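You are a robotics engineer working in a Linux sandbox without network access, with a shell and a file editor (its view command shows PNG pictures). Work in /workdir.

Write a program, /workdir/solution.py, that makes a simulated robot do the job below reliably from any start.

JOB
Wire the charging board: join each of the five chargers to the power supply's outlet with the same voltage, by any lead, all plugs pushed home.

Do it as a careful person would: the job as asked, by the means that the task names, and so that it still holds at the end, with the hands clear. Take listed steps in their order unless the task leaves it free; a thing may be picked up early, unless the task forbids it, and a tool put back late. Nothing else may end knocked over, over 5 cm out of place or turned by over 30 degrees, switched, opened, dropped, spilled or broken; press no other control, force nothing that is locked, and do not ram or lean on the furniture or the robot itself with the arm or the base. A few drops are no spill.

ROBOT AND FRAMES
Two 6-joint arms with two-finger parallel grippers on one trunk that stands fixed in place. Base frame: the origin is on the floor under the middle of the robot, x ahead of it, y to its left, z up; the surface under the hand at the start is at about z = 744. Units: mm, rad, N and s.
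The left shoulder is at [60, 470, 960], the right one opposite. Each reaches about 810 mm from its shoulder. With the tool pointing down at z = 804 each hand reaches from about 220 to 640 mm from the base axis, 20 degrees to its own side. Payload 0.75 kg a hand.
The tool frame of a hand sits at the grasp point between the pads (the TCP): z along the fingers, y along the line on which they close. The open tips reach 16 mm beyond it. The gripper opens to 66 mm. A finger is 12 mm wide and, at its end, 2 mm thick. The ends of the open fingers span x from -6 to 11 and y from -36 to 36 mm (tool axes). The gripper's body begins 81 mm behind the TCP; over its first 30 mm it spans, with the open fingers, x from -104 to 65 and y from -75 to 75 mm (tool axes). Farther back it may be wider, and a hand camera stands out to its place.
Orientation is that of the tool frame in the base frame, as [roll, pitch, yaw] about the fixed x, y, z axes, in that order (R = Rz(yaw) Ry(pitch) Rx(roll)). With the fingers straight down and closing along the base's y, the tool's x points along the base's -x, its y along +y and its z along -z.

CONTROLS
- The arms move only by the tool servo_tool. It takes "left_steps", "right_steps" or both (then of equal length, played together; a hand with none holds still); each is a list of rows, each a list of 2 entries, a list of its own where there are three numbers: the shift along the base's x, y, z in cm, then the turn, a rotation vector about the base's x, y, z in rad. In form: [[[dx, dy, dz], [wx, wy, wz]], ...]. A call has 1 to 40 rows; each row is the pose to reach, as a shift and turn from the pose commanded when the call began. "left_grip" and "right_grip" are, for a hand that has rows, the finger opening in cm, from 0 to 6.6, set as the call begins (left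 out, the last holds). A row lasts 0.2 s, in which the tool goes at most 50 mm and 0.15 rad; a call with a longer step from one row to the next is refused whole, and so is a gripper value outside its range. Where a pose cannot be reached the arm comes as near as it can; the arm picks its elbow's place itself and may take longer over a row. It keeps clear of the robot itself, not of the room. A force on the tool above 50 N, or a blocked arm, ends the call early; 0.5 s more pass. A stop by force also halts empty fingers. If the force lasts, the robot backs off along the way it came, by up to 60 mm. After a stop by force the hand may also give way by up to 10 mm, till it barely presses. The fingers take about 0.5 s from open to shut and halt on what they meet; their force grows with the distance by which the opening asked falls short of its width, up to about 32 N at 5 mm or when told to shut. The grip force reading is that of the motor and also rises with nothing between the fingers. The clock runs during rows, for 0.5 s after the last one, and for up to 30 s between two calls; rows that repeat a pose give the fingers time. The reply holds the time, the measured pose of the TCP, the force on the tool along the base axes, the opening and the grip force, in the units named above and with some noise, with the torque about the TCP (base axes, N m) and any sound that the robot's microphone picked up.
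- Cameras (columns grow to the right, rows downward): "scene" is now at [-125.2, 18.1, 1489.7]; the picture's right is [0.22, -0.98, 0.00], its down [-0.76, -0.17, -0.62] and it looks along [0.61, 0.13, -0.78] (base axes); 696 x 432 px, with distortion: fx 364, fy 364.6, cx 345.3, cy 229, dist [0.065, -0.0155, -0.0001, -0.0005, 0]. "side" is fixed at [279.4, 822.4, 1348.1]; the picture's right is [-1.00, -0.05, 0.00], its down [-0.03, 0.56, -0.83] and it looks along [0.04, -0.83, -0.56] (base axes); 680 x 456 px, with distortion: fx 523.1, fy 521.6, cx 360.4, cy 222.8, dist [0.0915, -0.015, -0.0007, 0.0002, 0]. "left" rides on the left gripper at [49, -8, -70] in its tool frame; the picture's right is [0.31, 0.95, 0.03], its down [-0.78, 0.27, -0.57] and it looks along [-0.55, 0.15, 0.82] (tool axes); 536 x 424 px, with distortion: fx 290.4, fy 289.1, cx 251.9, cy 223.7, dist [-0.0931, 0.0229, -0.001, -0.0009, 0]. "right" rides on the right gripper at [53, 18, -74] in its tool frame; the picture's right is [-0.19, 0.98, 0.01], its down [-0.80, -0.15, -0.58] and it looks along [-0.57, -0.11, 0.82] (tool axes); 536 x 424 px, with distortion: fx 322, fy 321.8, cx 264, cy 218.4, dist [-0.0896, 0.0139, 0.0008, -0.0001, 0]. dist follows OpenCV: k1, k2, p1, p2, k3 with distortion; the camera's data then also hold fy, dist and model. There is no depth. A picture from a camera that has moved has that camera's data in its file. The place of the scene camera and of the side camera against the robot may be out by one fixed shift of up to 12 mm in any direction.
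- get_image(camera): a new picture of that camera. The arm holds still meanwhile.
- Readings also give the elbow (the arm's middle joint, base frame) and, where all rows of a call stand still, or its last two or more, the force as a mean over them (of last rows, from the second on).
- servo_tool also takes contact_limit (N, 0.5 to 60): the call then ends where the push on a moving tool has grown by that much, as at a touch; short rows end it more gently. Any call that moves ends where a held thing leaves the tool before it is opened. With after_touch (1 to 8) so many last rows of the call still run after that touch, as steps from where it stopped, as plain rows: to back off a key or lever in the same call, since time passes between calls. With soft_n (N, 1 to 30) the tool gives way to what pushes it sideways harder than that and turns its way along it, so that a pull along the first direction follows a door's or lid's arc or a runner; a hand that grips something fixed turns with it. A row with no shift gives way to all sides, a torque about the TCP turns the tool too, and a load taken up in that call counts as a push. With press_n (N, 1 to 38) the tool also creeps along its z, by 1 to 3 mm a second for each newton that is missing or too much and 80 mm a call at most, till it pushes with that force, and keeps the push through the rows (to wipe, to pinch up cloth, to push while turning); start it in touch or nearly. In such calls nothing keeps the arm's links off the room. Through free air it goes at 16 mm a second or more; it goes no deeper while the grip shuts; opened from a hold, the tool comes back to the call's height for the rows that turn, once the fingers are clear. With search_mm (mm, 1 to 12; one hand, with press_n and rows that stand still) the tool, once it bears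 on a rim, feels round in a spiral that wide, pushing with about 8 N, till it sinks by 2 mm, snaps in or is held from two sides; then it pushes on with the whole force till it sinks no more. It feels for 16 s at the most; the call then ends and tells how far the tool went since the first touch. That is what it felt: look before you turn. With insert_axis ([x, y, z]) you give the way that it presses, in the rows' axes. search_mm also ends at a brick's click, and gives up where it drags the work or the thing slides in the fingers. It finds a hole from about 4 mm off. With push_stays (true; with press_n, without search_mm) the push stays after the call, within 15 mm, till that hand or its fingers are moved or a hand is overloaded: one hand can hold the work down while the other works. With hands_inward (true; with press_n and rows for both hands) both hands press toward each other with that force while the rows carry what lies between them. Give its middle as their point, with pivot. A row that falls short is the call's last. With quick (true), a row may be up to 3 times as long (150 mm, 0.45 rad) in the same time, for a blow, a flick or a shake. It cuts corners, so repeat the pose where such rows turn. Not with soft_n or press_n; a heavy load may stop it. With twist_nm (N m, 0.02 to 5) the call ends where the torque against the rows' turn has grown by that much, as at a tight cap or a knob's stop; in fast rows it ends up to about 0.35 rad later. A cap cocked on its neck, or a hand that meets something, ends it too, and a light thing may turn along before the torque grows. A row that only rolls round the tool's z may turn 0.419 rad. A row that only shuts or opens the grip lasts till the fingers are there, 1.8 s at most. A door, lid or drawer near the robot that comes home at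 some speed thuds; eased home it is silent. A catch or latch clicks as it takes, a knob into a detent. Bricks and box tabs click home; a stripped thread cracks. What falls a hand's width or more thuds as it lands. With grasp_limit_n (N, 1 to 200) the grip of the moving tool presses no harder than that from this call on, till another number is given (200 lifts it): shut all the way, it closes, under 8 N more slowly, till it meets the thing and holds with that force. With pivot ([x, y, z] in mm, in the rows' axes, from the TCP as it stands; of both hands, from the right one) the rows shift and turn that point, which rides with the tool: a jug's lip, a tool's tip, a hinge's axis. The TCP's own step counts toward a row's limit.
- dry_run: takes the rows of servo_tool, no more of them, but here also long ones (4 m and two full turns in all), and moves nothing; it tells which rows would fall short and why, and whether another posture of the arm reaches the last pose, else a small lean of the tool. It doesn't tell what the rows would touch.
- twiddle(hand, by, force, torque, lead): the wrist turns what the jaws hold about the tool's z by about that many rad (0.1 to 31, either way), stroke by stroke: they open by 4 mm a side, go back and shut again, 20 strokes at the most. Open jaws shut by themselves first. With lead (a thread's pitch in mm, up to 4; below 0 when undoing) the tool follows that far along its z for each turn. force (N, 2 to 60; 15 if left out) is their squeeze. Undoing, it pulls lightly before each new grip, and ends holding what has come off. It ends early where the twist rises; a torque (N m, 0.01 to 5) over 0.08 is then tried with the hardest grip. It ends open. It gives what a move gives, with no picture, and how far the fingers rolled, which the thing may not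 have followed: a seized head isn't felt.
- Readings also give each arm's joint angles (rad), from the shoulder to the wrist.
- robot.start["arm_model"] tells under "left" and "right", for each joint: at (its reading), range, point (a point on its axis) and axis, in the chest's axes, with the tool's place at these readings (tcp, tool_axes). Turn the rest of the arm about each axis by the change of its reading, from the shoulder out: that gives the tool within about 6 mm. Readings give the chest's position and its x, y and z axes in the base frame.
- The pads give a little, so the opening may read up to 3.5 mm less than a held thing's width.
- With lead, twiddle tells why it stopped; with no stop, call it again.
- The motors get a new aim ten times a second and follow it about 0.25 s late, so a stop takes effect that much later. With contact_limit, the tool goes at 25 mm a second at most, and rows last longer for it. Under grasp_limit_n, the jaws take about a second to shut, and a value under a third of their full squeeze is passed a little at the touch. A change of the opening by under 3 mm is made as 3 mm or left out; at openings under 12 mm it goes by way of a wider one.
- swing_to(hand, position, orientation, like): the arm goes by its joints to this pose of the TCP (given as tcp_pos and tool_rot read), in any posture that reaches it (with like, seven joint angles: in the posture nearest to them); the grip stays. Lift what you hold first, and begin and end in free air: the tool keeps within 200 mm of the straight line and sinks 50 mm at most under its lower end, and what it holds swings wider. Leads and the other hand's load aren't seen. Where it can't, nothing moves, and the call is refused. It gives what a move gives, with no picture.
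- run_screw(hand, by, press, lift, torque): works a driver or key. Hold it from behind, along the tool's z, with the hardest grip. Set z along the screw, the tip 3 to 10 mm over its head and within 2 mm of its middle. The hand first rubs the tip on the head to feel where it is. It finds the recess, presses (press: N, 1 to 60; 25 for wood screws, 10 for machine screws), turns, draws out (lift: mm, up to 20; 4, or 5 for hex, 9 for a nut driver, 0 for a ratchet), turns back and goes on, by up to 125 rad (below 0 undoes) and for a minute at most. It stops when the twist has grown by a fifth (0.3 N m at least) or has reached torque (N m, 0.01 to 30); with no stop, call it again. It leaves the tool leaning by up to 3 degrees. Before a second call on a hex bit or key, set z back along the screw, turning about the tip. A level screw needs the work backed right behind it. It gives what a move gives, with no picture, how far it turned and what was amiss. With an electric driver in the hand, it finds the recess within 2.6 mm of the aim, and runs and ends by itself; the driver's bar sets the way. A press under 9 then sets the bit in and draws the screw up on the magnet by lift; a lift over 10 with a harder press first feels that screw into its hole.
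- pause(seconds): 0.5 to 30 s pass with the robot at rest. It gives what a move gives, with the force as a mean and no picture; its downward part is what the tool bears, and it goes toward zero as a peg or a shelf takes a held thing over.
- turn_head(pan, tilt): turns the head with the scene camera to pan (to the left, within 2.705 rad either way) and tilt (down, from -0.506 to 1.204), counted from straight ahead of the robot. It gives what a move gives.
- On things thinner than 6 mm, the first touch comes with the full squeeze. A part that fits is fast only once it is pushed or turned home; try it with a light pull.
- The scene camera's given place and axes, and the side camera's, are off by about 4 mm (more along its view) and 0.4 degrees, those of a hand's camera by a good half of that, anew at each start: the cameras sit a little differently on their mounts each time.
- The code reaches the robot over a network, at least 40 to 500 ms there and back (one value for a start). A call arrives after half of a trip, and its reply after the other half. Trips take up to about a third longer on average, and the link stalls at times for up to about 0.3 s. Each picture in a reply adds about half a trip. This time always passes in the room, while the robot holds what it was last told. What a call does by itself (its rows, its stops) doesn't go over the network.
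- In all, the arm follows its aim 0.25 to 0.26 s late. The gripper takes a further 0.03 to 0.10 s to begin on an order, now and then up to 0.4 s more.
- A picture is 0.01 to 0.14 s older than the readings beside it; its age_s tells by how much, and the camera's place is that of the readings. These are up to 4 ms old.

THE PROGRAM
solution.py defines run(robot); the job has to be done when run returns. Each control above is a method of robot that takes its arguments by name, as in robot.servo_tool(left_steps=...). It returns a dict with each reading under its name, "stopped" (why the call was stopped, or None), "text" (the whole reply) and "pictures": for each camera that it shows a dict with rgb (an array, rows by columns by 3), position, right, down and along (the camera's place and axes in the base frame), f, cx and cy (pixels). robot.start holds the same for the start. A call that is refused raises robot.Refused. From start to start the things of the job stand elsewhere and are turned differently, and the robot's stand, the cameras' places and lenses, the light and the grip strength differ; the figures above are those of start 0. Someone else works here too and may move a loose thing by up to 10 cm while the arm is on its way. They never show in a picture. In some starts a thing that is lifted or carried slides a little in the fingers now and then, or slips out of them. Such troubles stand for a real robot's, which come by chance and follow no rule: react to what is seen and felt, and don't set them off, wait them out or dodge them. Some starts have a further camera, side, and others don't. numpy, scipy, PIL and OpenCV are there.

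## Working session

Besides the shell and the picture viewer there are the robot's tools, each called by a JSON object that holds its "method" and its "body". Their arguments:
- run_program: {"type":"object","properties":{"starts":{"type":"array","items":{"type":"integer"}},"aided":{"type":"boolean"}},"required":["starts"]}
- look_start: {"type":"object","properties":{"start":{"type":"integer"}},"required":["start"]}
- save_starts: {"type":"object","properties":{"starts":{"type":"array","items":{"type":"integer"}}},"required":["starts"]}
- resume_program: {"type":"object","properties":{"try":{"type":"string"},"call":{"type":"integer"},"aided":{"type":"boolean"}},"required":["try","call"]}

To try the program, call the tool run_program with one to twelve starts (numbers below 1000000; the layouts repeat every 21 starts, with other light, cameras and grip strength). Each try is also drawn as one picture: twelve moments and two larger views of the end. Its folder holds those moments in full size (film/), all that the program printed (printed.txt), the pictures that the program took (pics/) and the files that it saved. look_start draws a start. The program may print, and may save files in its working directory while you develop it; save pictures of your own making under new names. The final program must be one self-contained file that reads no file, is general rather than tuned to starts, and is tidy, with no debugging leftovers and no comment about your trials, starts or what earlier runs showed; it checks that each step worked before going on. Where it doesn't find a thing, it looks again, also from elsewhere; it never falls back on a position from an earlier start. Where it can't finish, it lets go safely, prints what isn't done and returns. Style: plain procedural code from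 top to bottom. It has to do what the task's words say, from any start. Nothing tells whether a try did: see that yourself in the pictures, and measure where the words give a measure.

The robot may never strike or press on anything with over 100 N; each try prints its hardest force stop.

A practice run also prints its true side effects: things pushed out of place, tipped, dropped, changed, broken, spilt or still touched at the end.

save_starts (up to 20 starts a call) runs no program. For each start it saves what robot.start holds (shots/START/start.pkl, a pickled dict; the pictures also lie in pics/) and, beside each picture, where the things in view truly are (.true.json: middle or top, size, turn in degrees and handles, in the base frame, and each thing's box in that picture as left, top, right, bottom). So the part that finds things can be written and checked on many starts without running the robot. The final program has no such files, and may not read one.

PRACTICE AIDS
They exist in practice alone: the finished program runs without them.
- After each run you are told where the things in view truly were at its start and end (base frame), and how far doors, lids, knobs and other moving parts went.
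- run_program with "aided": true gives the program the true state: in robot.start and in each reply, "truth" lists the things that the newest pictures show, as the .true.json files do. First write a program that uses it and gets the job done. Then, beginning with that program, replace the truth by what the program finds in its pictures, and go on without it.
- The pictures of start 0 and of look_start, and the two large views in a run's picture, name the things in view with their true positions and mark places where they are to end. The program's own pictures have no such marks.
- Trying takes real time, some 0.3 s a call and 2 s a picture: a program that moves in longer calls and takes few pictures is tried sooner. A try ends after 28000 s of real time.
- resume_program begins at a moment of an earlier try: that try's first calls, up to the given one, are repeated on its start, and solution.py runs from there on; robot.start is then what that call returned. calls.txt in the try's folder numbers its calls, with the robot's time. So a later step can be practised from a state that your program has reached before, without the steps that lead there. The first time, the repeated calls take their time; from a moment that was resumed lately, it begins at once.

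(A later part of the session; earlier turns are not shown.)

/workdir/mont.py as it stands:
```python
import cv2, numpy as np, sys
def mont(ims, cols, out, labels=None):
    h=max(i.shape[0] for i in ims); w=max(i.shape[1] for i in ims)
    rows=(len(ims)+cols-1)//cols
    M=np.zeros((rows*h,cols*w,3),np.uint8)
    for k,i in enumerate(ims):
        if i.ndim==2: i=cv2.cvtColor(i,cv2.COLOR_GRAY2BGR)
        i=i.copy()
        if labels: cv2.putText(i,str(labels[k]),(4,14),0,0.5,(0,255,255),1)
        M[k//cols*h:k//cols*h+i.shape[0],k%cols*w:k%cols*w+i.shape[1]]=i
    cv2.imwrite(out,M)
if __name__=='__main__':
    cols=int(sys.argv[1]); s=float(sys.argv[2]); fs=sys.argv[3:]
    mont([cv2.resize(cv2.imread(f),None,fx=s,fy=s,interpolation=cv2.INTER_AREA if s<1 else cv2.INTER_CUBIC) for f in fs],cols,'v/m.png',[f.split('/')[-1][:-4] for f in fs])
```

View /workdir/v/a.png

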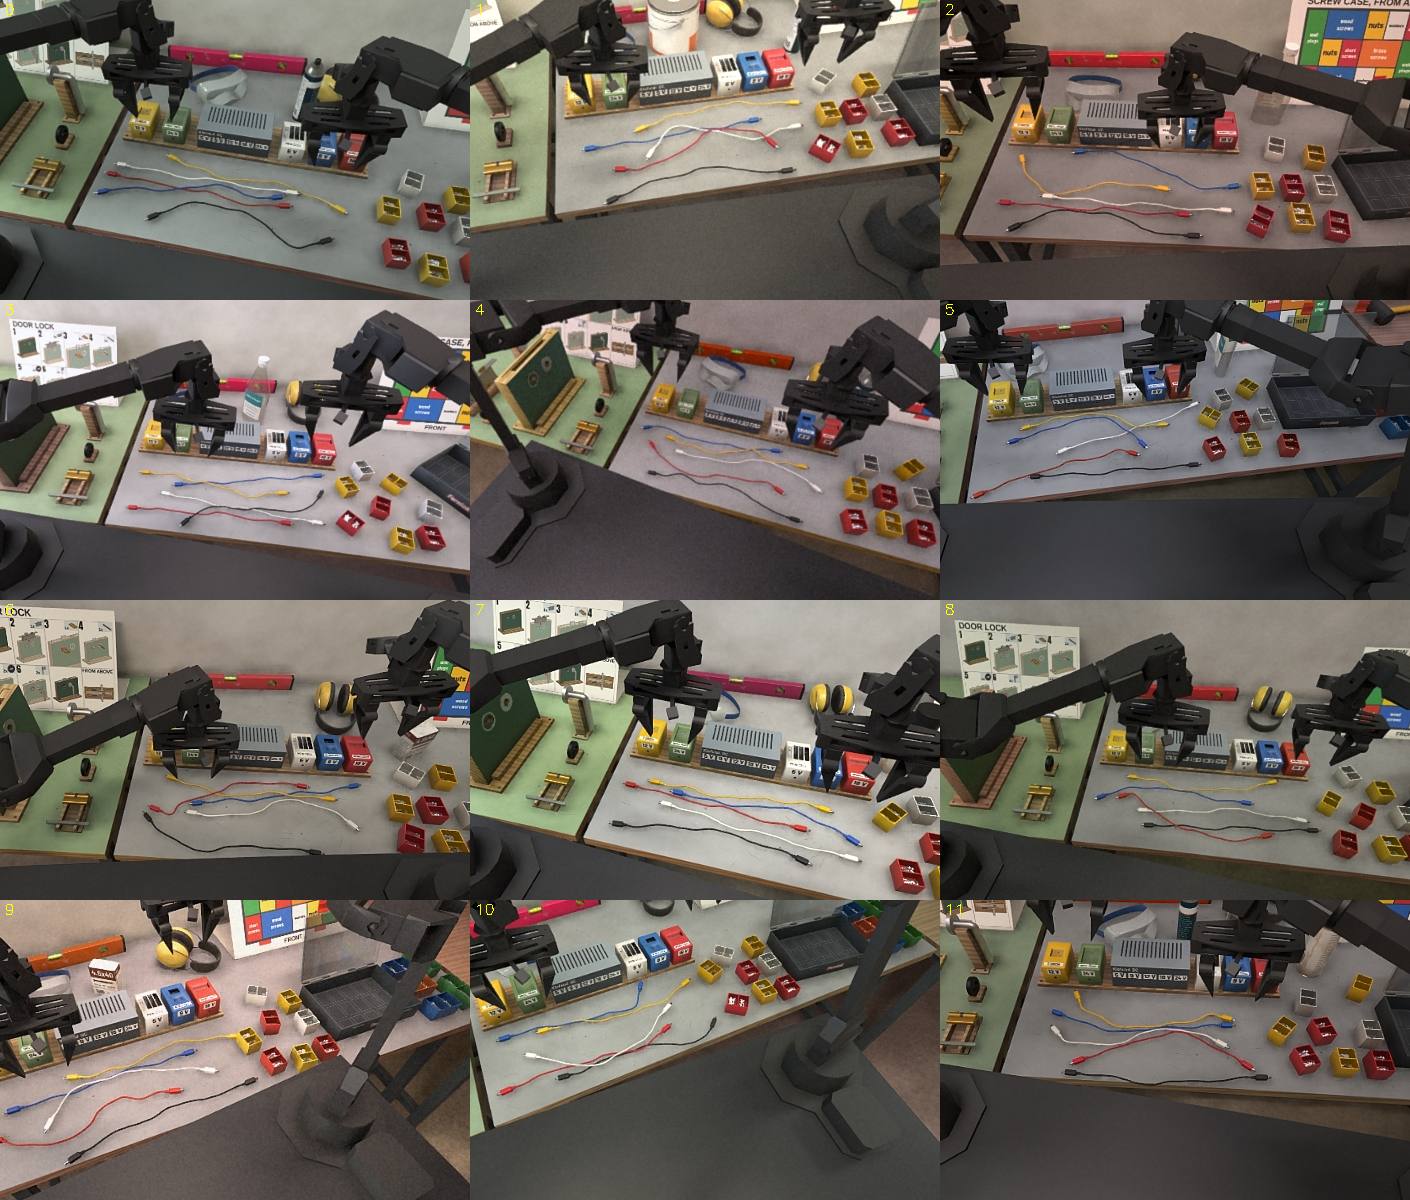

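View /workdir/v/b.png

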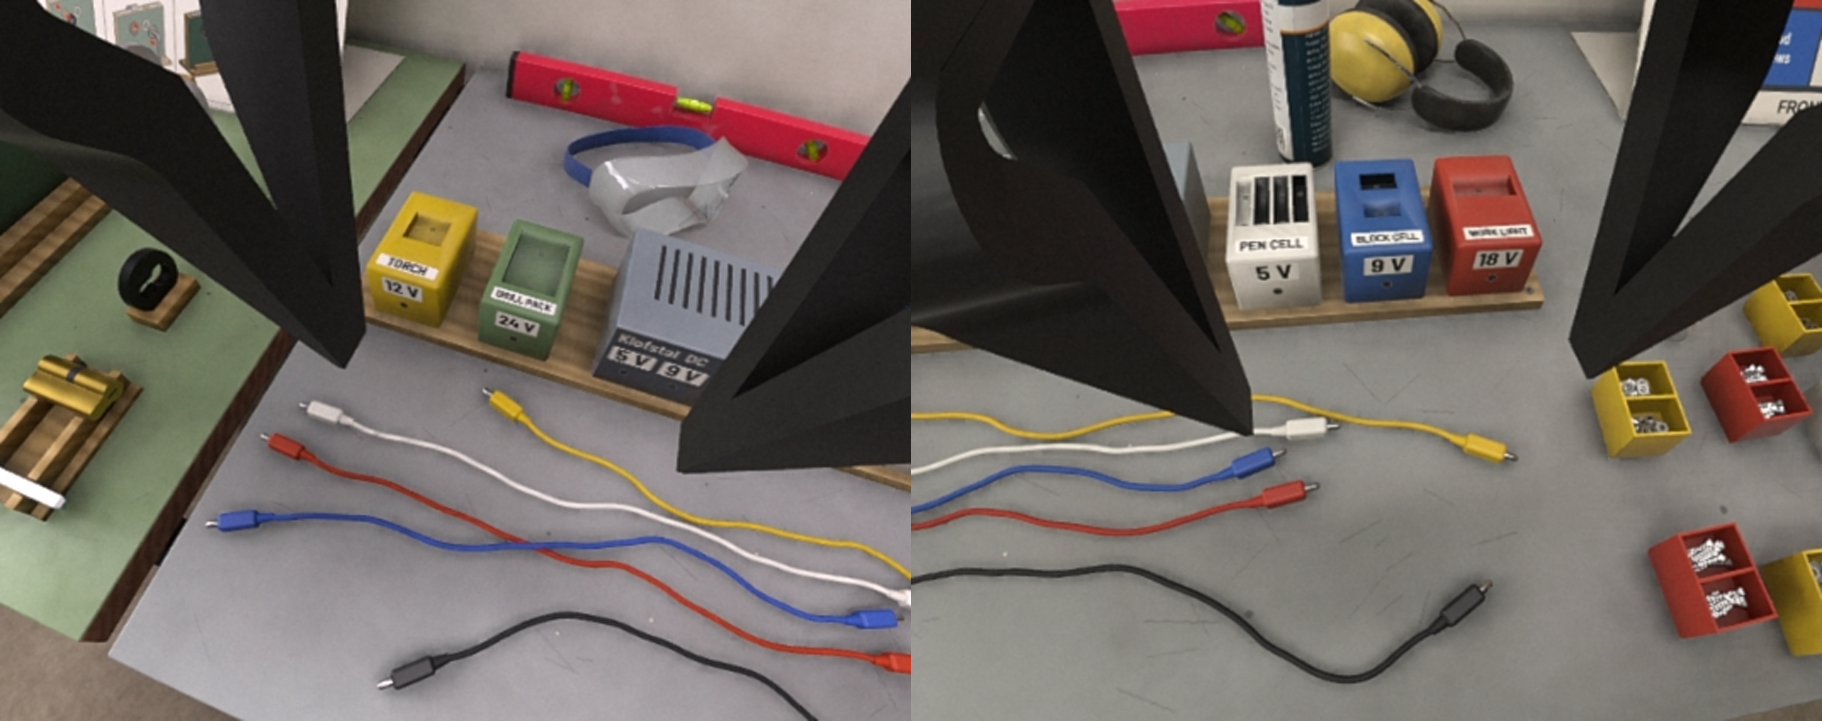

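```bash
cd /workdir; python3 -c "
from mont import *
mont([cv2.imread(f'shots/{i}/pics/000_{c}.png')[::-1,::-1][0:330,40:500] for i in range(1,9) for c in ['left','right']],4,'v/a.png',[f'{i}{c}' for i in range(1,9) for c in 'lr'])
mont([cv2.imread(f'shots/{i}/pics/000_scene.png')[60:360,120:590] for i in range(12,28)],4,'v/b.png',list(range(12,28)))
"
python3 - <<'E'
import pickle,json,numpy as np
from scipy.spatial.transform import Rotation as Ro
np.set_printoptions(precision=2,suppress=True,linewidth=200)
for i in range(0,24):
    d=pickle.load(open(f'/workdir/shots/{i}/start.pkl','rb'))
    s=f"{i} {list(d['pictures'])[3:]} "
    for h in ['left','right']:
        R=Ro.from_euler('xyz',d[h+'_tool_rot']).as_matrix(); p=d['pictures'][h]
        s+=f"{R.T@(np.array(p['position'])-d[h+'_tcp_pos'])} {R.T@p['along']} {p['f']} {p['rgb'].shape[:2]} "
    print(s,d['pictures']['scene']['f'],d['pictures']['scene']['position'])
E
```

```text
0 ['side'] [ 49.49  -7.93 -69.83] [-0.54  0.15  0.82] 290.4 (424, 536) [ 51.97  16.79 -73.89] [-0.56 -0.11  0.82] 322.0 (424, 536)  364.0 [-125.2   18.1 1489.7]
1 ['side'] [ 49.44 -13.35 -72.89] [-0.63  0.12  0.77] 276.2 (424, 536) [ 46.19  16.83 -73.49] [-0.61 -0.14  0.78] 303.3 (424, 536)  348.5 [-130.8  -11.3 1481.9]
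2 ['side'] [ 48.8  -18.54 -70.57] [-0.57  0.19  0.8 ] 321.1 (424, 536) [ 50.82  14.18 -74.16] [-0.59 -0.14  0.8 ] 261.6 (424, 536)  349.1 [-120.6   -4.1 1493.2]
3 ['side'] [ 47.8  -15.01 -74.54] [-0.58  0.16  0.8 ] 315.4 (424, 536) [ 50.44  10.33 -69.65] [-0.62 -0.16  0.77] 318.5 (424, 536)  291.8 [-121.5   16.3 1494.2]
4 ['side'] [ 47.17 -17.15 -68.1 ] [-0.62  0.19  0.76] 281.8 (424, 536) [ 45.04  16.69 -71.71] [-0.59 -0.09  0.8 ] 273.6 (424, 536)  284.3 [-132.3   32.3 1486.8]
5 ['side'] [ 56.77  -9.58 -72.54] [-0.51  0.13  0.85] 321.7 (424, 536) [ 55.87   8.27 -73.78] [-0.54 -0.09  0.84] 311.2 (424, 536)  310.9 [-129.4   -0.9 1482.5]
6 ['side'] [ 49.93 -10.11 -73.78] [-0.63  0.15  0.76] 277.5 (424, 536) [ 52.55  13.49 -74.71] [-0.55 -0.09  0.83] 283.6 (424, 536)  334.0 [-120.3   -3.6 1493.7]
7 ['side'] [ 54.43 -12.9  -69.95] [-0.61  0.17  0.78] 283.1 (424, 536) [ 44.03  16.03 -69.56] [-0.63 -0.18  0.76] 318.6 (424, 536)  355.2 [-122.4   26.4 1496.4]
8 ['side'] [ 48.37 -16.44 -69.58] [-0.55  0.17  0.82] 308.2 (424, 536) [ 52.36  10.14 -71.58] [-0.57 -0.13  0.81] 276.5 (424, 536)  302.0 [-120.8   18.8 1495.7]
9 ['side'] [ 54.81 -12.24 -74.2 ] [-0.6   0.2   0.78] 265.6 (424, 536) [ 45.24   7.9  -70.71] [-0.59 -0.12  0.8 ] 259.2 (424, 536)  364.3 [-132.6  -37.3 1489. ]
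10 ['side'] [ 56.12 -17.78 -73.71] [-0.55  0.19  0.81] 285.8 (424, 536) [ 45.56   7.91 -68.62] [-0.6  -0.17  0.78] 323.5 (424, 536)  332.3 [-136.7  -27.7 1480.4]
11 ['side'] [ 52.54  -8.3  -72.79] [-0.53  0.15  0.84] 254.1 (424, 536) [ 47.8   16.   -73.23] [-0.52 -0.2   0.83] 331.9 (424, 536)  364.8 [-131.3   13.5 1481.8]
12 ['side'] [ 50.57 -17.9  -73.06] [-0.62  0.17  0.77] 269.2 (424, 536) [ 51.77  17.39 -70.55] [-0.56 -0.14  0.81] 301.9 (424, 536)  315.6 [-126.7   -5.1 1485.6]
13 ['side'] [ 53.18 -13.06 -71.23] [-0.59  0.15  0.8 ] 293.1 (424, 536) [ 45.02  13.53 -73.14] [-0.63 -0.21  0.75] 317.8 (424, 536)  275.0 [-136.5  -29.  1481.1]
14 ['side'] [ 57.42 -10.45 -73.22] [-0.58  0.2   0.79] 286.2 (424, 536) [ 44.02  13.56 -70.4 ] [-0.65 -0.15  0.75] 324.1 (424, 536)  347.5 [-124.   -31.4 1496.6]
15 ['side'] [ 54.11  -7.47 -69.6 ] [-0.62  0.19  0.76] 339.3 (424, 536) [ 55.82  14.74 -73.68] [-0.6  -0.15  0.78] 322.4 (424, 536)  352.0 [-124.7  -16.  1489.8]
16 ['side'] [ 52.61  -7.45 -69.64] [-0.56  0.13  0.82] 281.3 (424, 536) [ 51.46  18.04 -73.08] [-0.49 -0.2   0.85] 317.5 (424, 536)  306.1 [-122.2  -15.7 1493. ]
17 ['side'] [ 49.63 -17.53 -70.28] [-0.64  0.15  0.76] 310.9 (424, 536) [ 45.27  15.88 -73.74] [-0.65 -0.13  0.75] 260.6 (424, 536)  359.7 [-130.8   -3.1 1481.1]
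18 ['side'] [ 55.68 -13.67 -71.45] [-0.59  0.11  0.8 ] 286.7 (424, 536) [ 45.76  16.18 -72.86] [-0.6  -0.19  0.77] 273.1 (424, 536)  294.8 [-124.3   31.  1495.8]
19 ['side'] [ 48.73 -16.72 -73.97] [-0.51  0.2   0.84] 302.6 (424, 536) [ 53.39   8.5  -71.09] [-0.55 -0.19  0.81] 329.0 (424, 536)  341.2 [-132.5  -26.5 1484.1]
20 ['side'] [ 52.04 -10.26 -69.87] [-0.51  0.2   0.84] 294.3 (424, 536) [ 52.81  10.65 -73.39] [-0.51 -0.16  0.85] 250.2 (424, 536)  325.3 [-131.4  -18.3 1482.6]
21 ['side'] [ 46.67 -16.11 -70.39] [-0.61  0.23  0.76] 318.5 (424, 536) [ 48.29  16.65 -75.14] [-0.61 -0.1   0.78] 294.6 (424, 536)  282.6 [-115.6    8.  1501.4]
22 ['side'] [ 55.74 -12.37 -74.41] [-0.59  0.14  0.8 ] 314.6 (424, 536) [ 48.04  14.09 -74.1 ] [-0.54 -0.14  0.83] 253.5 (424, 536)  365.5 [-131.7  -13.  1481.3]
23 ['side'] [ 43.36 -16.27 -69.45] [-0.54  0.12  0.83] 271.8 (424, 536) [ 49.28  15.75 -69.3 ] [-0.53 -0.11  0.84] 260.1 (424, 536)  286.7 [-117.2  -23.4 1503.3]
```

View /workdir/v/a.png

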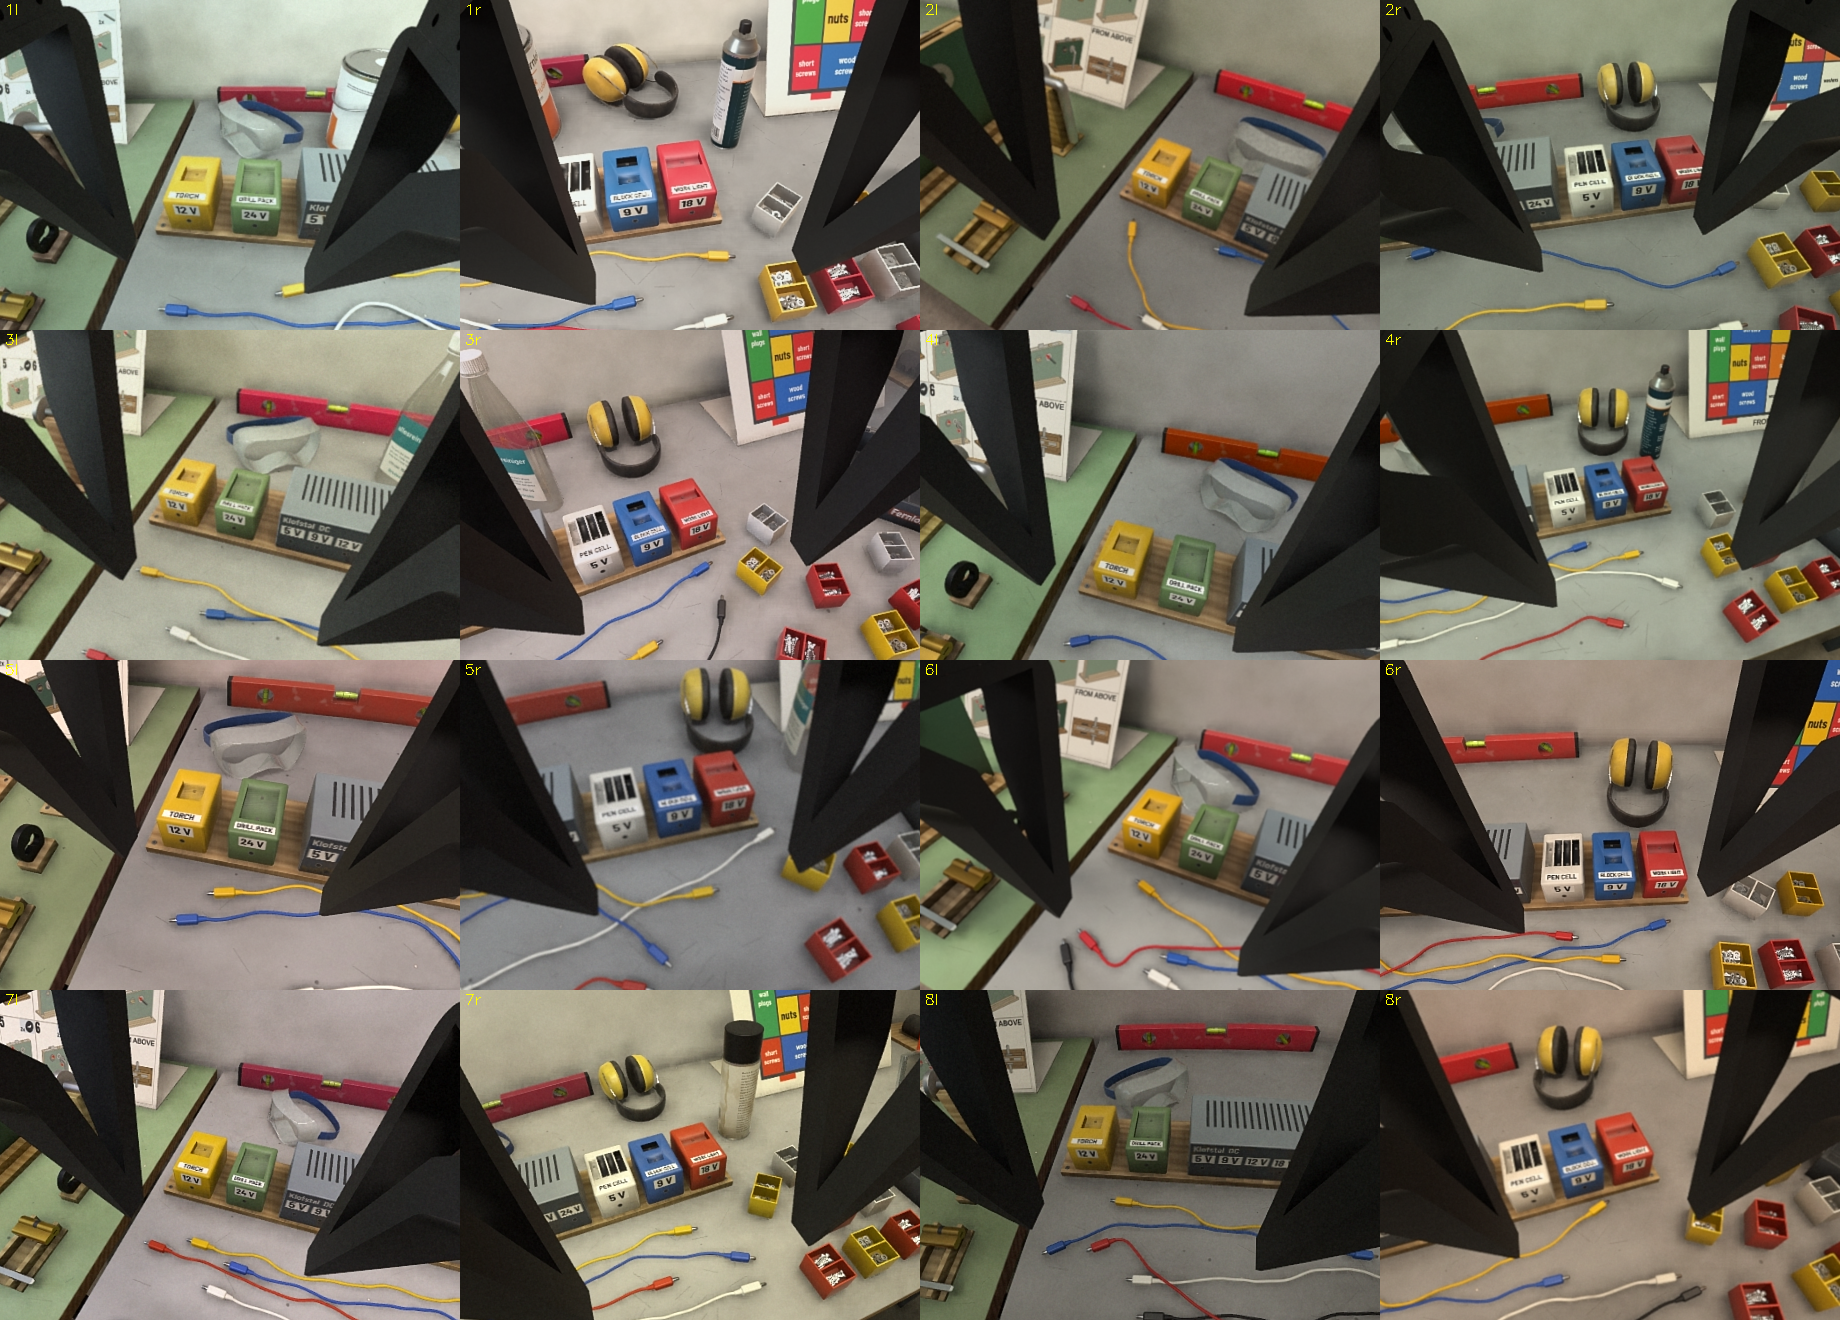

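View /workdir/v/b.png

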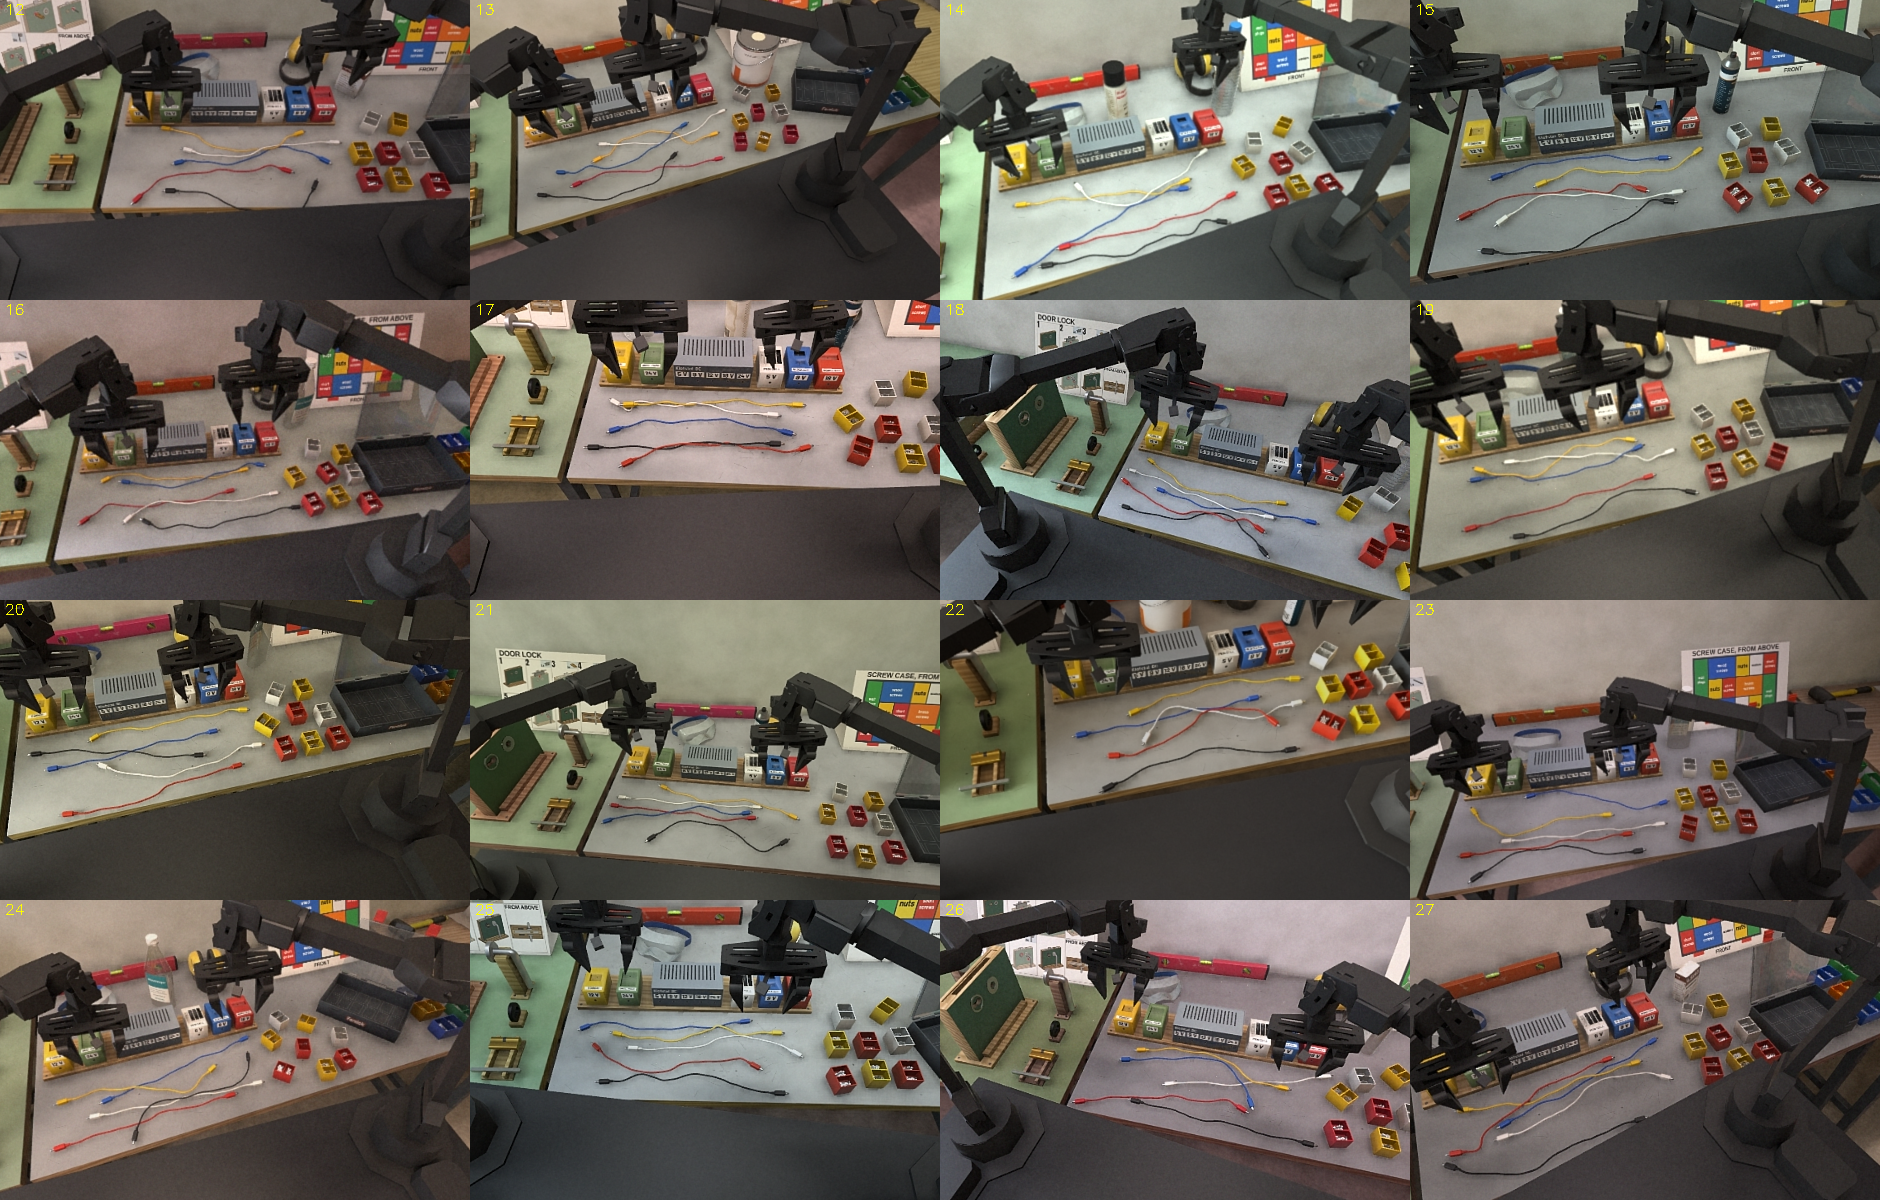

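```bash
cd /workdir; cat > lib0.py <<'E'
import numpy as np, cv2, pickle
from scipy.spatial.transform import Rotation as Rot
np.set_printoptions(precision=2, suppress=True, linewidth=200)
S={'cmd':{}, 'log':[]}
def pose(r,h):
    return np.array(r[h+'_tcp_pos'],float), Rot.from_euler('xyz',r[h+'_tool_rot']).as_matrix()
def init(robot):
    S['robot']=robot; S['r']=robot.start
    for h in ('left','right'): S['cmd'][h]=pose(robot.start,h)
def toolR(yaw,tilt):
    return Rot.from_euler('z',yaw).as_matrix()@Rot.from_euler('y',-tilt).as_matrix()@np.diag([-1.,1,-1])
def move(h,p,R=None,grip=None,step=30,turn=0.12,hold=0,verbose=False,**kw):
    p0,R0=S['cmd'][h]
    if R is None: R=R0
    p=np.array(p,float)
    d=p-p0; w=Rot.from_matrix(R@R0.T).as_rotvec()
    n=int(max(1,np.ceil(np.linalg.norm(d)/step),np.ceil(np.linalg.norm(w)/turn)))
    rows=[[list(d*k/n/10),list(w*k/n)] for k in range(1,n+1)]
    rows+=[rows[-1]]*hold
    a={h+'_steps':[[[float(x) for x in q] for q in r] for r in rows]}
    if grip is not None: a[h+'_grip']=grip/10
    r=S['robot'].servo_tool(**a,**kw)
    S['cmd'][h]=(p,R); S['r']=r
    q,Q=pose(r,h)
    print(h,'t',r['clock'],'cmd',p,'err',q-p,np.degrees(Rot.from_matrix(Q@R.T).as_rotvec()),'F',r[h+'_ft_force'],'op',r[h+'_opening'],r[h+'_finger_force'],r['stopped'])
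    if verbose: print(r['text'])
    return r
def snap(c,tag=''):
    r=S['robot'].get_image(camera=c)
    S['log'].append((tag,c,dict(r),{k:v for k,v in S['r'].items() if k!='pictures'}))
    return r
def save():
    pickle.dump(S['log'],open('log.pkl','wb'))
E
cat > e1.py <<'E'
def run(robot):
    init(robot)
    T=np.radians(35)
    r=move('left',[380,300,950],toolR(0,T),verbose=True)
    print(r.keys(), r['pictures'].keys())
    r=snap('left'); print(r.keys()); print(r['text'])
    move('right',[300,-300,1000],toolR(0,T))
    snap('scene')
    for y in (290,190,110):
        move('left',[460,y,830],toolR(0,T)); snap('left')
    move('left',[380,300,900],toolR(0,T))
    yaw=np.arctan2(20,1)
    R=toolR(yaw,T)
    p=np.array([389,356,750.])
    move('left',p+[0,0,80],R,grip=30); snap('left')
    move('left',p+[0,0,40],R); snap('left'); snap('side')
    move('left',p+[0,0,0],R,contact_limit=6,verbose=True); snap('left'); snap('side')
    S['cmd']['left']=(pose(S['r'],'left')[0],R)
    move('left',S['cmd']['left'][0]+[0,0,1],R,grip=0,hold=3,verbose=True); snap('left')
    move('left',p+[0,0,60],R); r=snap('left'); snap('side')
    print(r.get('truth'))
    move('left',[460,290,790],toolR(0,T)); r=snap('left'); snap('side')
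    print([t for t in r.get('truth') if 'red b' in t['name']])
    save()
E
cat lib0.py e1.py > solution.py
```

```text
(no output)
```

{"method": "run_program", "body": {"starts": [0], "aided": true}}

```text
start 0: the program ran to its end; ended at 27 s after 27 calls; force stops 0; side effects: dc red lead a is still touched; picture: runs/003_start0/film.png
truly, at the start (base frame, mm): black lead middle [324.0, 22.0, 747.0]; black barrel plug middle [289.0, 219.0, 750.0], turned -37.0 degrees; black barrel plug middle [309.0, -176.0, 750.0], turned -121.0 degrees; red lead middle [381.0, 137.0, 747.0]; red barrel plug middle [389.0, 356.0, 750.0], turned -7.0 degrees; red barrel plug middle [382.0, -81.0, 750.0], turned 26.0 degrees; white lead middle [423.0, 122.0, 747.0]; white barrel plug middle [422.0, 341.0, 750.0], turned -166.0 degrees; white barrel plug middle [424.0, -97.0, 750.0], turned 25.0 degrees; blue lead middle [383.0, 150.0, 748.0]; blue barrel plug middle [332.0, 360.0, 750.0], turned -117.0 degrees; blue barrel plug middle [404.0, -63.0, 750.0], turned -76.0 degrees; yellow lead middle [442.0, 3.0, 747.0]; yellow barrel plug middle [474.0, 217.0, 750.0], turned -151.0 degrees; yellow barrel plug middle [399.0, -208.0, 750.0], turned -27.0 degrees; insert box middle [301.0, -313.0, 765.0], turned -87.0 degrees
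truly, at the end (base frame, mm): black lead middle [324.0, 22.0, 747.0]; black barrel plug middle [289.0, 219.0, 750.0], turned -37.0 degrees; black barrel plug middle [309.0, -176.0, 750.0], turned -121.0 degrees; red lead middle [381.0, 126.0, 750.0]; red barrel plug middle [453.0, 292.0, 765.0], turned 67.0 degrees; red barrel plug middle [383.0, -91.0, 750.0], turned 169.0 degrees; white lead middle [423.0, 122.0, 747.0]; white barrel plug middle [422.0, 341.0, 750.0], turned -166.0 degrees; white barrel plug middle [424.0, -97.0, 750.0], turned 25.0 degrees; blue lead middle [375.0, 147.0, 748.0]; blue barrel plug middle [332.0, 358.0, 750.0], turned -119.0 degrees; blue barrel plug middle [404.0, -63.0, 750.0], turned -71.0 degrees; yellow lead middle [442.0, 3.0, 747.0]; yellow barrel plug middle [474.0, 217.0, 750.0], turned -151.0 degrees; yellow barrel plug middle [399.0, -208.0, 750.0], turned -27.0 degrees; keyhole plate middle [469.0, 521.0, 778.0], turned 180.0 degrees
4.0], 'yaw': -121.0, 'tilt': 90, 'foot_top_z': [744.0, 756.0]}, {'name': 'red lead', 'centre': [380.0, 141.0, 754.0], 'corners': [[377.0, 337.0, 781.0], [381.0, -58.0, 750.0], [381.0, -58.0, 750.0], [377.0, 337.0, 781.0]], 'top_z': 781.0}, {'name': 'red barrel plug', 'centre': [378.0, 357.0, 781.0], 'size': [11.0, 11.0, 44.0], 'yaw': -7.0, 'tilt': 90, 'foot_top_z': [775.0, 787.0]}, {'name': 'red barrel plug', 'centre': [382.0, -78.0, 750.0], 'size': [11.0, 11.0, 44.0], 'yaw': 85.0, 'tilt': 90, 'foot_top_z': [744.0, 756.0]}, {'name': 'white lead', 'centre': [423.0, 122.0, 747.0], 'corners': [[422.0, 321.0, 750.0], [424.0, -77.0, 750.0], [424.0, -77.0, 750.0], [422.0, 321.0, 750.0]], 'top_z': 750.0}, {'name': 'white barrel plug', 'centre': [422.0, 341.0, 750.0], 'size': [11.0, 11.0, 44.0], 'yaw':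 -166.0, 'tilt': 90, 'foot_top_z': [744.0, 756.0]}, {'name': 'white barrel plug', 'centre': [424.0, -97.0, 750.0], 'size': [11.0, 11.0, 44.0], 'yaw': 25.0, 'tilt': 90, 'foot_top_z': [744.0, 756.0]}, {'name': 'blue lead', 'centre': [382.0, 150.0, 749.0], 'corners': [[341.0, 342.0, 750.0], [397.0, -44.0, 750.0], [397.0, -44.0, 750.0], [341.0, 342.0, 750.0]], 'top_z': 751.0}, {'name': 'blue barrel plug', 'centre': [332.0, 360.0, 750.0], 'size': [11.0, 11.0, 44.0], 'yaw': -99.0, 'tilt': 90, 'foot_top_z': [744.0, 756.0]}, {'name': 'blue barrel plug', 'centre': [404.0, -63.0, 750.0], 'size': [11.0, 11.0, 44.0], 'yaw': -72.0, 'tilt': 89, 'foot_top_z': [744.0, 756.0]}, {'name': 'yellow lead', 'centre': [442.0, 3.0, 747.0], 'corners': [[408.0, -190.0, 750.0], [408.0, -190.0, 750.0], [467.0, 198.0, 750.0], [467.0, 198.0, 750.0]], 'top_z': 750.0}, {'name': 'yellow barrel plug', 'centre': [474.0, 217.0, 750.0], 'size': [11.0, 11.0, 44.0], 'yaw': -151.0, 'tilt': 90, 'foot_top_z': [744.0, 756.0]}, {'name': 'yellow barrel plug', 'centre': [399.0, -208.0, 750.0], 'size': [11.0, 11.0, 44.0], 'yaw': -27.0, 'tilt': 90, 'foot_top_z': [744.0, 756.0]}, {'name': 'lock cylinder', 'centre': [370.0, 522.0, 767.0], 'size': [63.0, 33.0, 17.0], 'yaw': -90.0, 'tilt': 0, 'foot_top_z': [758.0, 775.0]}]
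left t 26.3 cmd [460. 290. 790.] err [-1.9  0.1 -1.5] [-0.26  0.28  0.02] F [3.3, -1.5, -4.3] op 9.9 32.8 None
[{'name': 'red barrel plug', 'centre': [453.0, 292.0, 765.0], 'size': [11.0, 11.0, 44.0], 'yaw': 67.0, 'tilt': 89, 'foot_top_z': [759.0, 771.0]}, {'name': 'red barrel plug', 'centre': [383.0, -91.0, 750.0], 'size': [11.0, 11.0, 44.0], 'yaw': 169.0, 'tilt': 90, 'foot_top_z': [744.0, 756.0]}]
```

```bash
cd /workdir; ls -R runs/003_start0 | head -70; cut -c1-260 runs/003_start0/printed.txt; cut -c1-200 runs/003_start0/calls.txt | head -5;  python3 mont.py 4 0.85 runs/003_start0/pics/*.png
```

```text
runs/003_start0:
calls.txt
film
film.png
log.pkl
pics
printed.txt
solution.py

runs/003_start0/film:
00_0s.png
01_4s.png
02_4s.png
03_9s.png
04_9s.png
05_15s.png
06_15s.png
07_21s.png
08_21s.png
09_26s.png
10_26s.png
11_27s.png

runs/003_start0/pics:
000_left.json
000_left.png
000_right.json
000_right.png
000_scene.json
000_scene.png
000_side.json
000_side.png
002_left.json
002_left.png
004_scene.json
004_scene.png
006_left.json
006_left.png
008_left.json
008_left.png
011_left.json
011_left.png
015_left.json
015_left.png
017_left.json
017_left.png
018_side.json
018_side.png
020_left.json
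020_left.png
021_side.json
021_side.png
024_left.json
024_left.png
026_left.json
026_left.png
027_side.json
027_side.png
030_left.json
030_left.png
031_side.json
031_side.png
left t 1.8 cmd [380. 300. 950.] err [-1.8 -1.9  0.2] [ 0.17  0.51 -0.49] F [2.8, -3.4, 0.7] op 66.1 0.1 None
clock: 1.8
left_tcp_pos: [378.2, 298.1, 950.2]
left_tool_rot: [3.138, 0.602, 3.131]
left_ft_force: [2.8, -3.4, 0.7]
left_torque: [0.04, 0.05, -0.07]
left_opening: 66.1
left_finger_force: 0.1
left_joint angles: [0.695, -0.169, 0.0, 2.267, -0.63, 0.656, 1.115]
left_elbow: [66.1, 464.9, 1266.0]
right_tcp_pos: [329.9, -124.5, 994.7]
right_tool_rot: [-3.126, -0.014, -3.138]
right_ft_force: [1.7, 2.2, 0.4]
right_torque: [-0.1, 0.02, -0.04]
right_opening: 66.1
right_finger_force: 0.2
right_joint angles: [0.908, 0.297, 0.0, 1.391, 0.002, 1.475, 0.902]
right_elbow: [148.9, -356.0, 1229.1]
left joints allow a turn about the tool's z of: [4.189, -1.92]
chest position: [0.1, 0.1, 960.0]
chest axes: [[1.0, 0.0, 0.0], [0.0, 1.0, 0.0], [0.0, 0.0, 1.0]]
head pan, tilt: [0.218, 0.901]
dict_keys(['stopped', 'text', 'clock', 'left_tcp_pos', 'left_tool_rot', 'left_ft_force', 'left_torque', 'left_opening', 'left_finger_force', 'left_joint angles', 'left_elbow', 'right_tcp_pos', 'right_tool_rot', 'right_ft_force', 'right_torque', 'right_opening'
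dict_keys(['stopped', 'text', 'taken', 'truth', 'pictures'])
taken
right t 4.0 cmd [ 300. -300. 1000.] err [-0.4  2.4  4.6] [0.17 0.39 0.44] F [2.5, 2.2, 2.7] op 66.1 0.0 None
left t 6.0 cmd [460. 290. 830.] err [-7.4  0.2  1.8] [-0.03  0.34 -0.63] F [-4.3, 2.8, 2.5] op 66.1 0.0 None
left t 7.7 cmd [460. 190. 830.] err [-3.1  4.8  0.6] [-0.02  0.11 -0.1 ] F [-3.7, 3.6, 1.4] op 66.1 0.0 None
left t 9.3 cmd [460. 110. 830.] err [-3.1  5.4 -1.3] [ 0.17  0.11 -0.09] F [-3.7, 5.0, 1.3] op 66.1 0.0 None
left t 11.9 cmd [380. 300. 900.] err [-1.1 -1.7  1. ] [-0.03  0.11 -0.28] F [3.7, -3.9, -2.5] op 66.1 0.1 None
left t 15.2 cmd [389. 356. 830.] err [-3.5  0.3  3.4] [ 1.4   0.17 -1.14] F [-4.1, 2.7, 1.8] op 29.9 0.0 None
left t 16.6 cmd [389. 356. 790.] err [-2.3 -1.3  5.4] [ 1.22  0.1  -0.64] F [-1.0, -0.2, 2.5] op 29.9 0.1 None
left t 19.0 cmd [389. 356. 750.] err [-1.8 -0.2 26.2] [ 1.37 -0.24 -0.54] F [4.1, -2.8, -3.3] op 29.9 0.1 stopped in row 2 (left hand): the force on the tool changed by as much as was asked; the commanded pose now lies on the row's line, as far along as the to
clock: 19.0
left_tcp_pos: [387.2, 355.8, 776.2]
left_tool_rot: [-3.138, 0.635, -1.628]
left_ft_force: [4.1, -2.8, -3.3]
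left_torque: [0.0, -0.06, 0.01]
left_opening: 29.9
left_finger_force: 0.1
left_joint angles: [0.628, 0.586, 0.0, 1.913, -0.595, 1.1, 2.541]
left_elbow: [234.0, 343.0, 1177.0]
right_tcp_pos: [299.5, -298.1, 1004.5]
right_tool_rot: [3.136, 0.609, -3.133]
right_ft_force: [1.3, 1.8, 1.5]
right_torque: [-0.04, 0.07, -0.07]
right_opening: 66.1
right_finger_force: 0.1
right_joint angles: [0.934, -0.445, 0.0, 2.314, -0.585, 0.96, 1.189]
right_elbow: [15.0, -531.0, 1256.1]
left joints allow a turn about the tool's z of: [5.585, -0.524]
chest position: [0.1, 0.1, 960.0]
chest axes: [[1.0, 0.0, 0.0], [0.0, 1.0, 0.0], [0.0, 0.0, 1.0]]
head pan, tilt: [0.218, 0.901]
stopped in row 2 (left hand): the force on the tool changed by as much as was asked; the commanded pose now lies on the row's line, as far along as the tool got
left t 21.1 cmd [387.2 355.8 777.2] err [-1.   0.3 -0.7] [ 1.5   0.08 -0.52] F [2.2, -3.1, -0.2] op 9.9 31.6 None
clock: 21.1
left_tcp_pos: [386.2, 356.1, 776.5]
left_tool_rot: [3.138, 0.637, -1.632]
left_ft_force: [2.2, -3.1, -0.2]
left_mean force: [3.08, -2.52, -0.06]
left_torque: [-0.1, -0.1, 0.0]
left_opening: 9.9
left_finger_force: 31.6
left_joint angles: [0.628, 0.586, 0.0, 1.913, -0.593, 1.103, 2.538]
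left_elbow: [234.0, 343.0, 1177.0]
right_tcp_pos: [299.5, -298.1, 1004.5]
right_tool_rot: [3.136, 0.609, -3.133]
right_ft_force: [1.3, 1.9, 1.6]
right_mean force: [0.73, 1.03, 1.09]
right_torque: [0.0, 0.1, -0.04]
right_opening: 66.1
right_finger_force: 0.1
right_joint angles: [0.934, -0.445, 0.0, 2.314, -0.585, 0.96, 1.189]
right_elbow: [15.0, -531.0, 1256.1]
left joints allow a turn about the tool's z of: [5.585, -0.524]
chest position: [0.1, 0.1, 960.0]
chest axes: [[1.0, 0.0, 0.0], [0.0, 1.0, 0.0], [0.0, 0.0, 1.0]]
head pan, tilt: [0.218, 0.901]
left t 22.4 cmd [389. 356. 810.] err [-3.4  1.  -3.2] [ 1.93  0.52 -0.7 ] F [1.1, -1.8, -3.1] op 9.9 31.6 None
[{'name': 'black lead', 'centre': [324.0, 22.0, 747.0], 'corners': [[299.0, -159.0, 750.0], [299.0, -159.0, 750.0], [302.0, 203.0, 750.0], [302.0, 203.0, 750.0]], 'top_z': 750.0}, {'name': 'black barrel plug', 'centre': [289.0, 219.0, 750.0], 'size': [11.0, 11
left t 26.3 cmd [460. 290. 790.] err [-1.9  0.1 -1.5] [-0.26  0.28  0.02] F [3.3, -1.5, -4.3] op 9.9 32.8 None
[{'name': 'red barrel plug', 'centre': [453.0, 292.0, 765.0], 'size': [11.0, 11.0, 44.0], 'yaw': 67.0, 'tilt': 89, 'foot_top_z': [759.0, 771.0]}, {'name': 'red barrel plug', 'centre': [383.0, -91.0, 750.0], 'size': [11.0, 11.0, 44.0], 'yaw': 169.0, 'tilt': 90,
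1 1.8 s servo_tool
2 2.0 s get_image
3 4.0 s servo_tool
4 4.2 s get_image
5 6.0 s servo_tool
```

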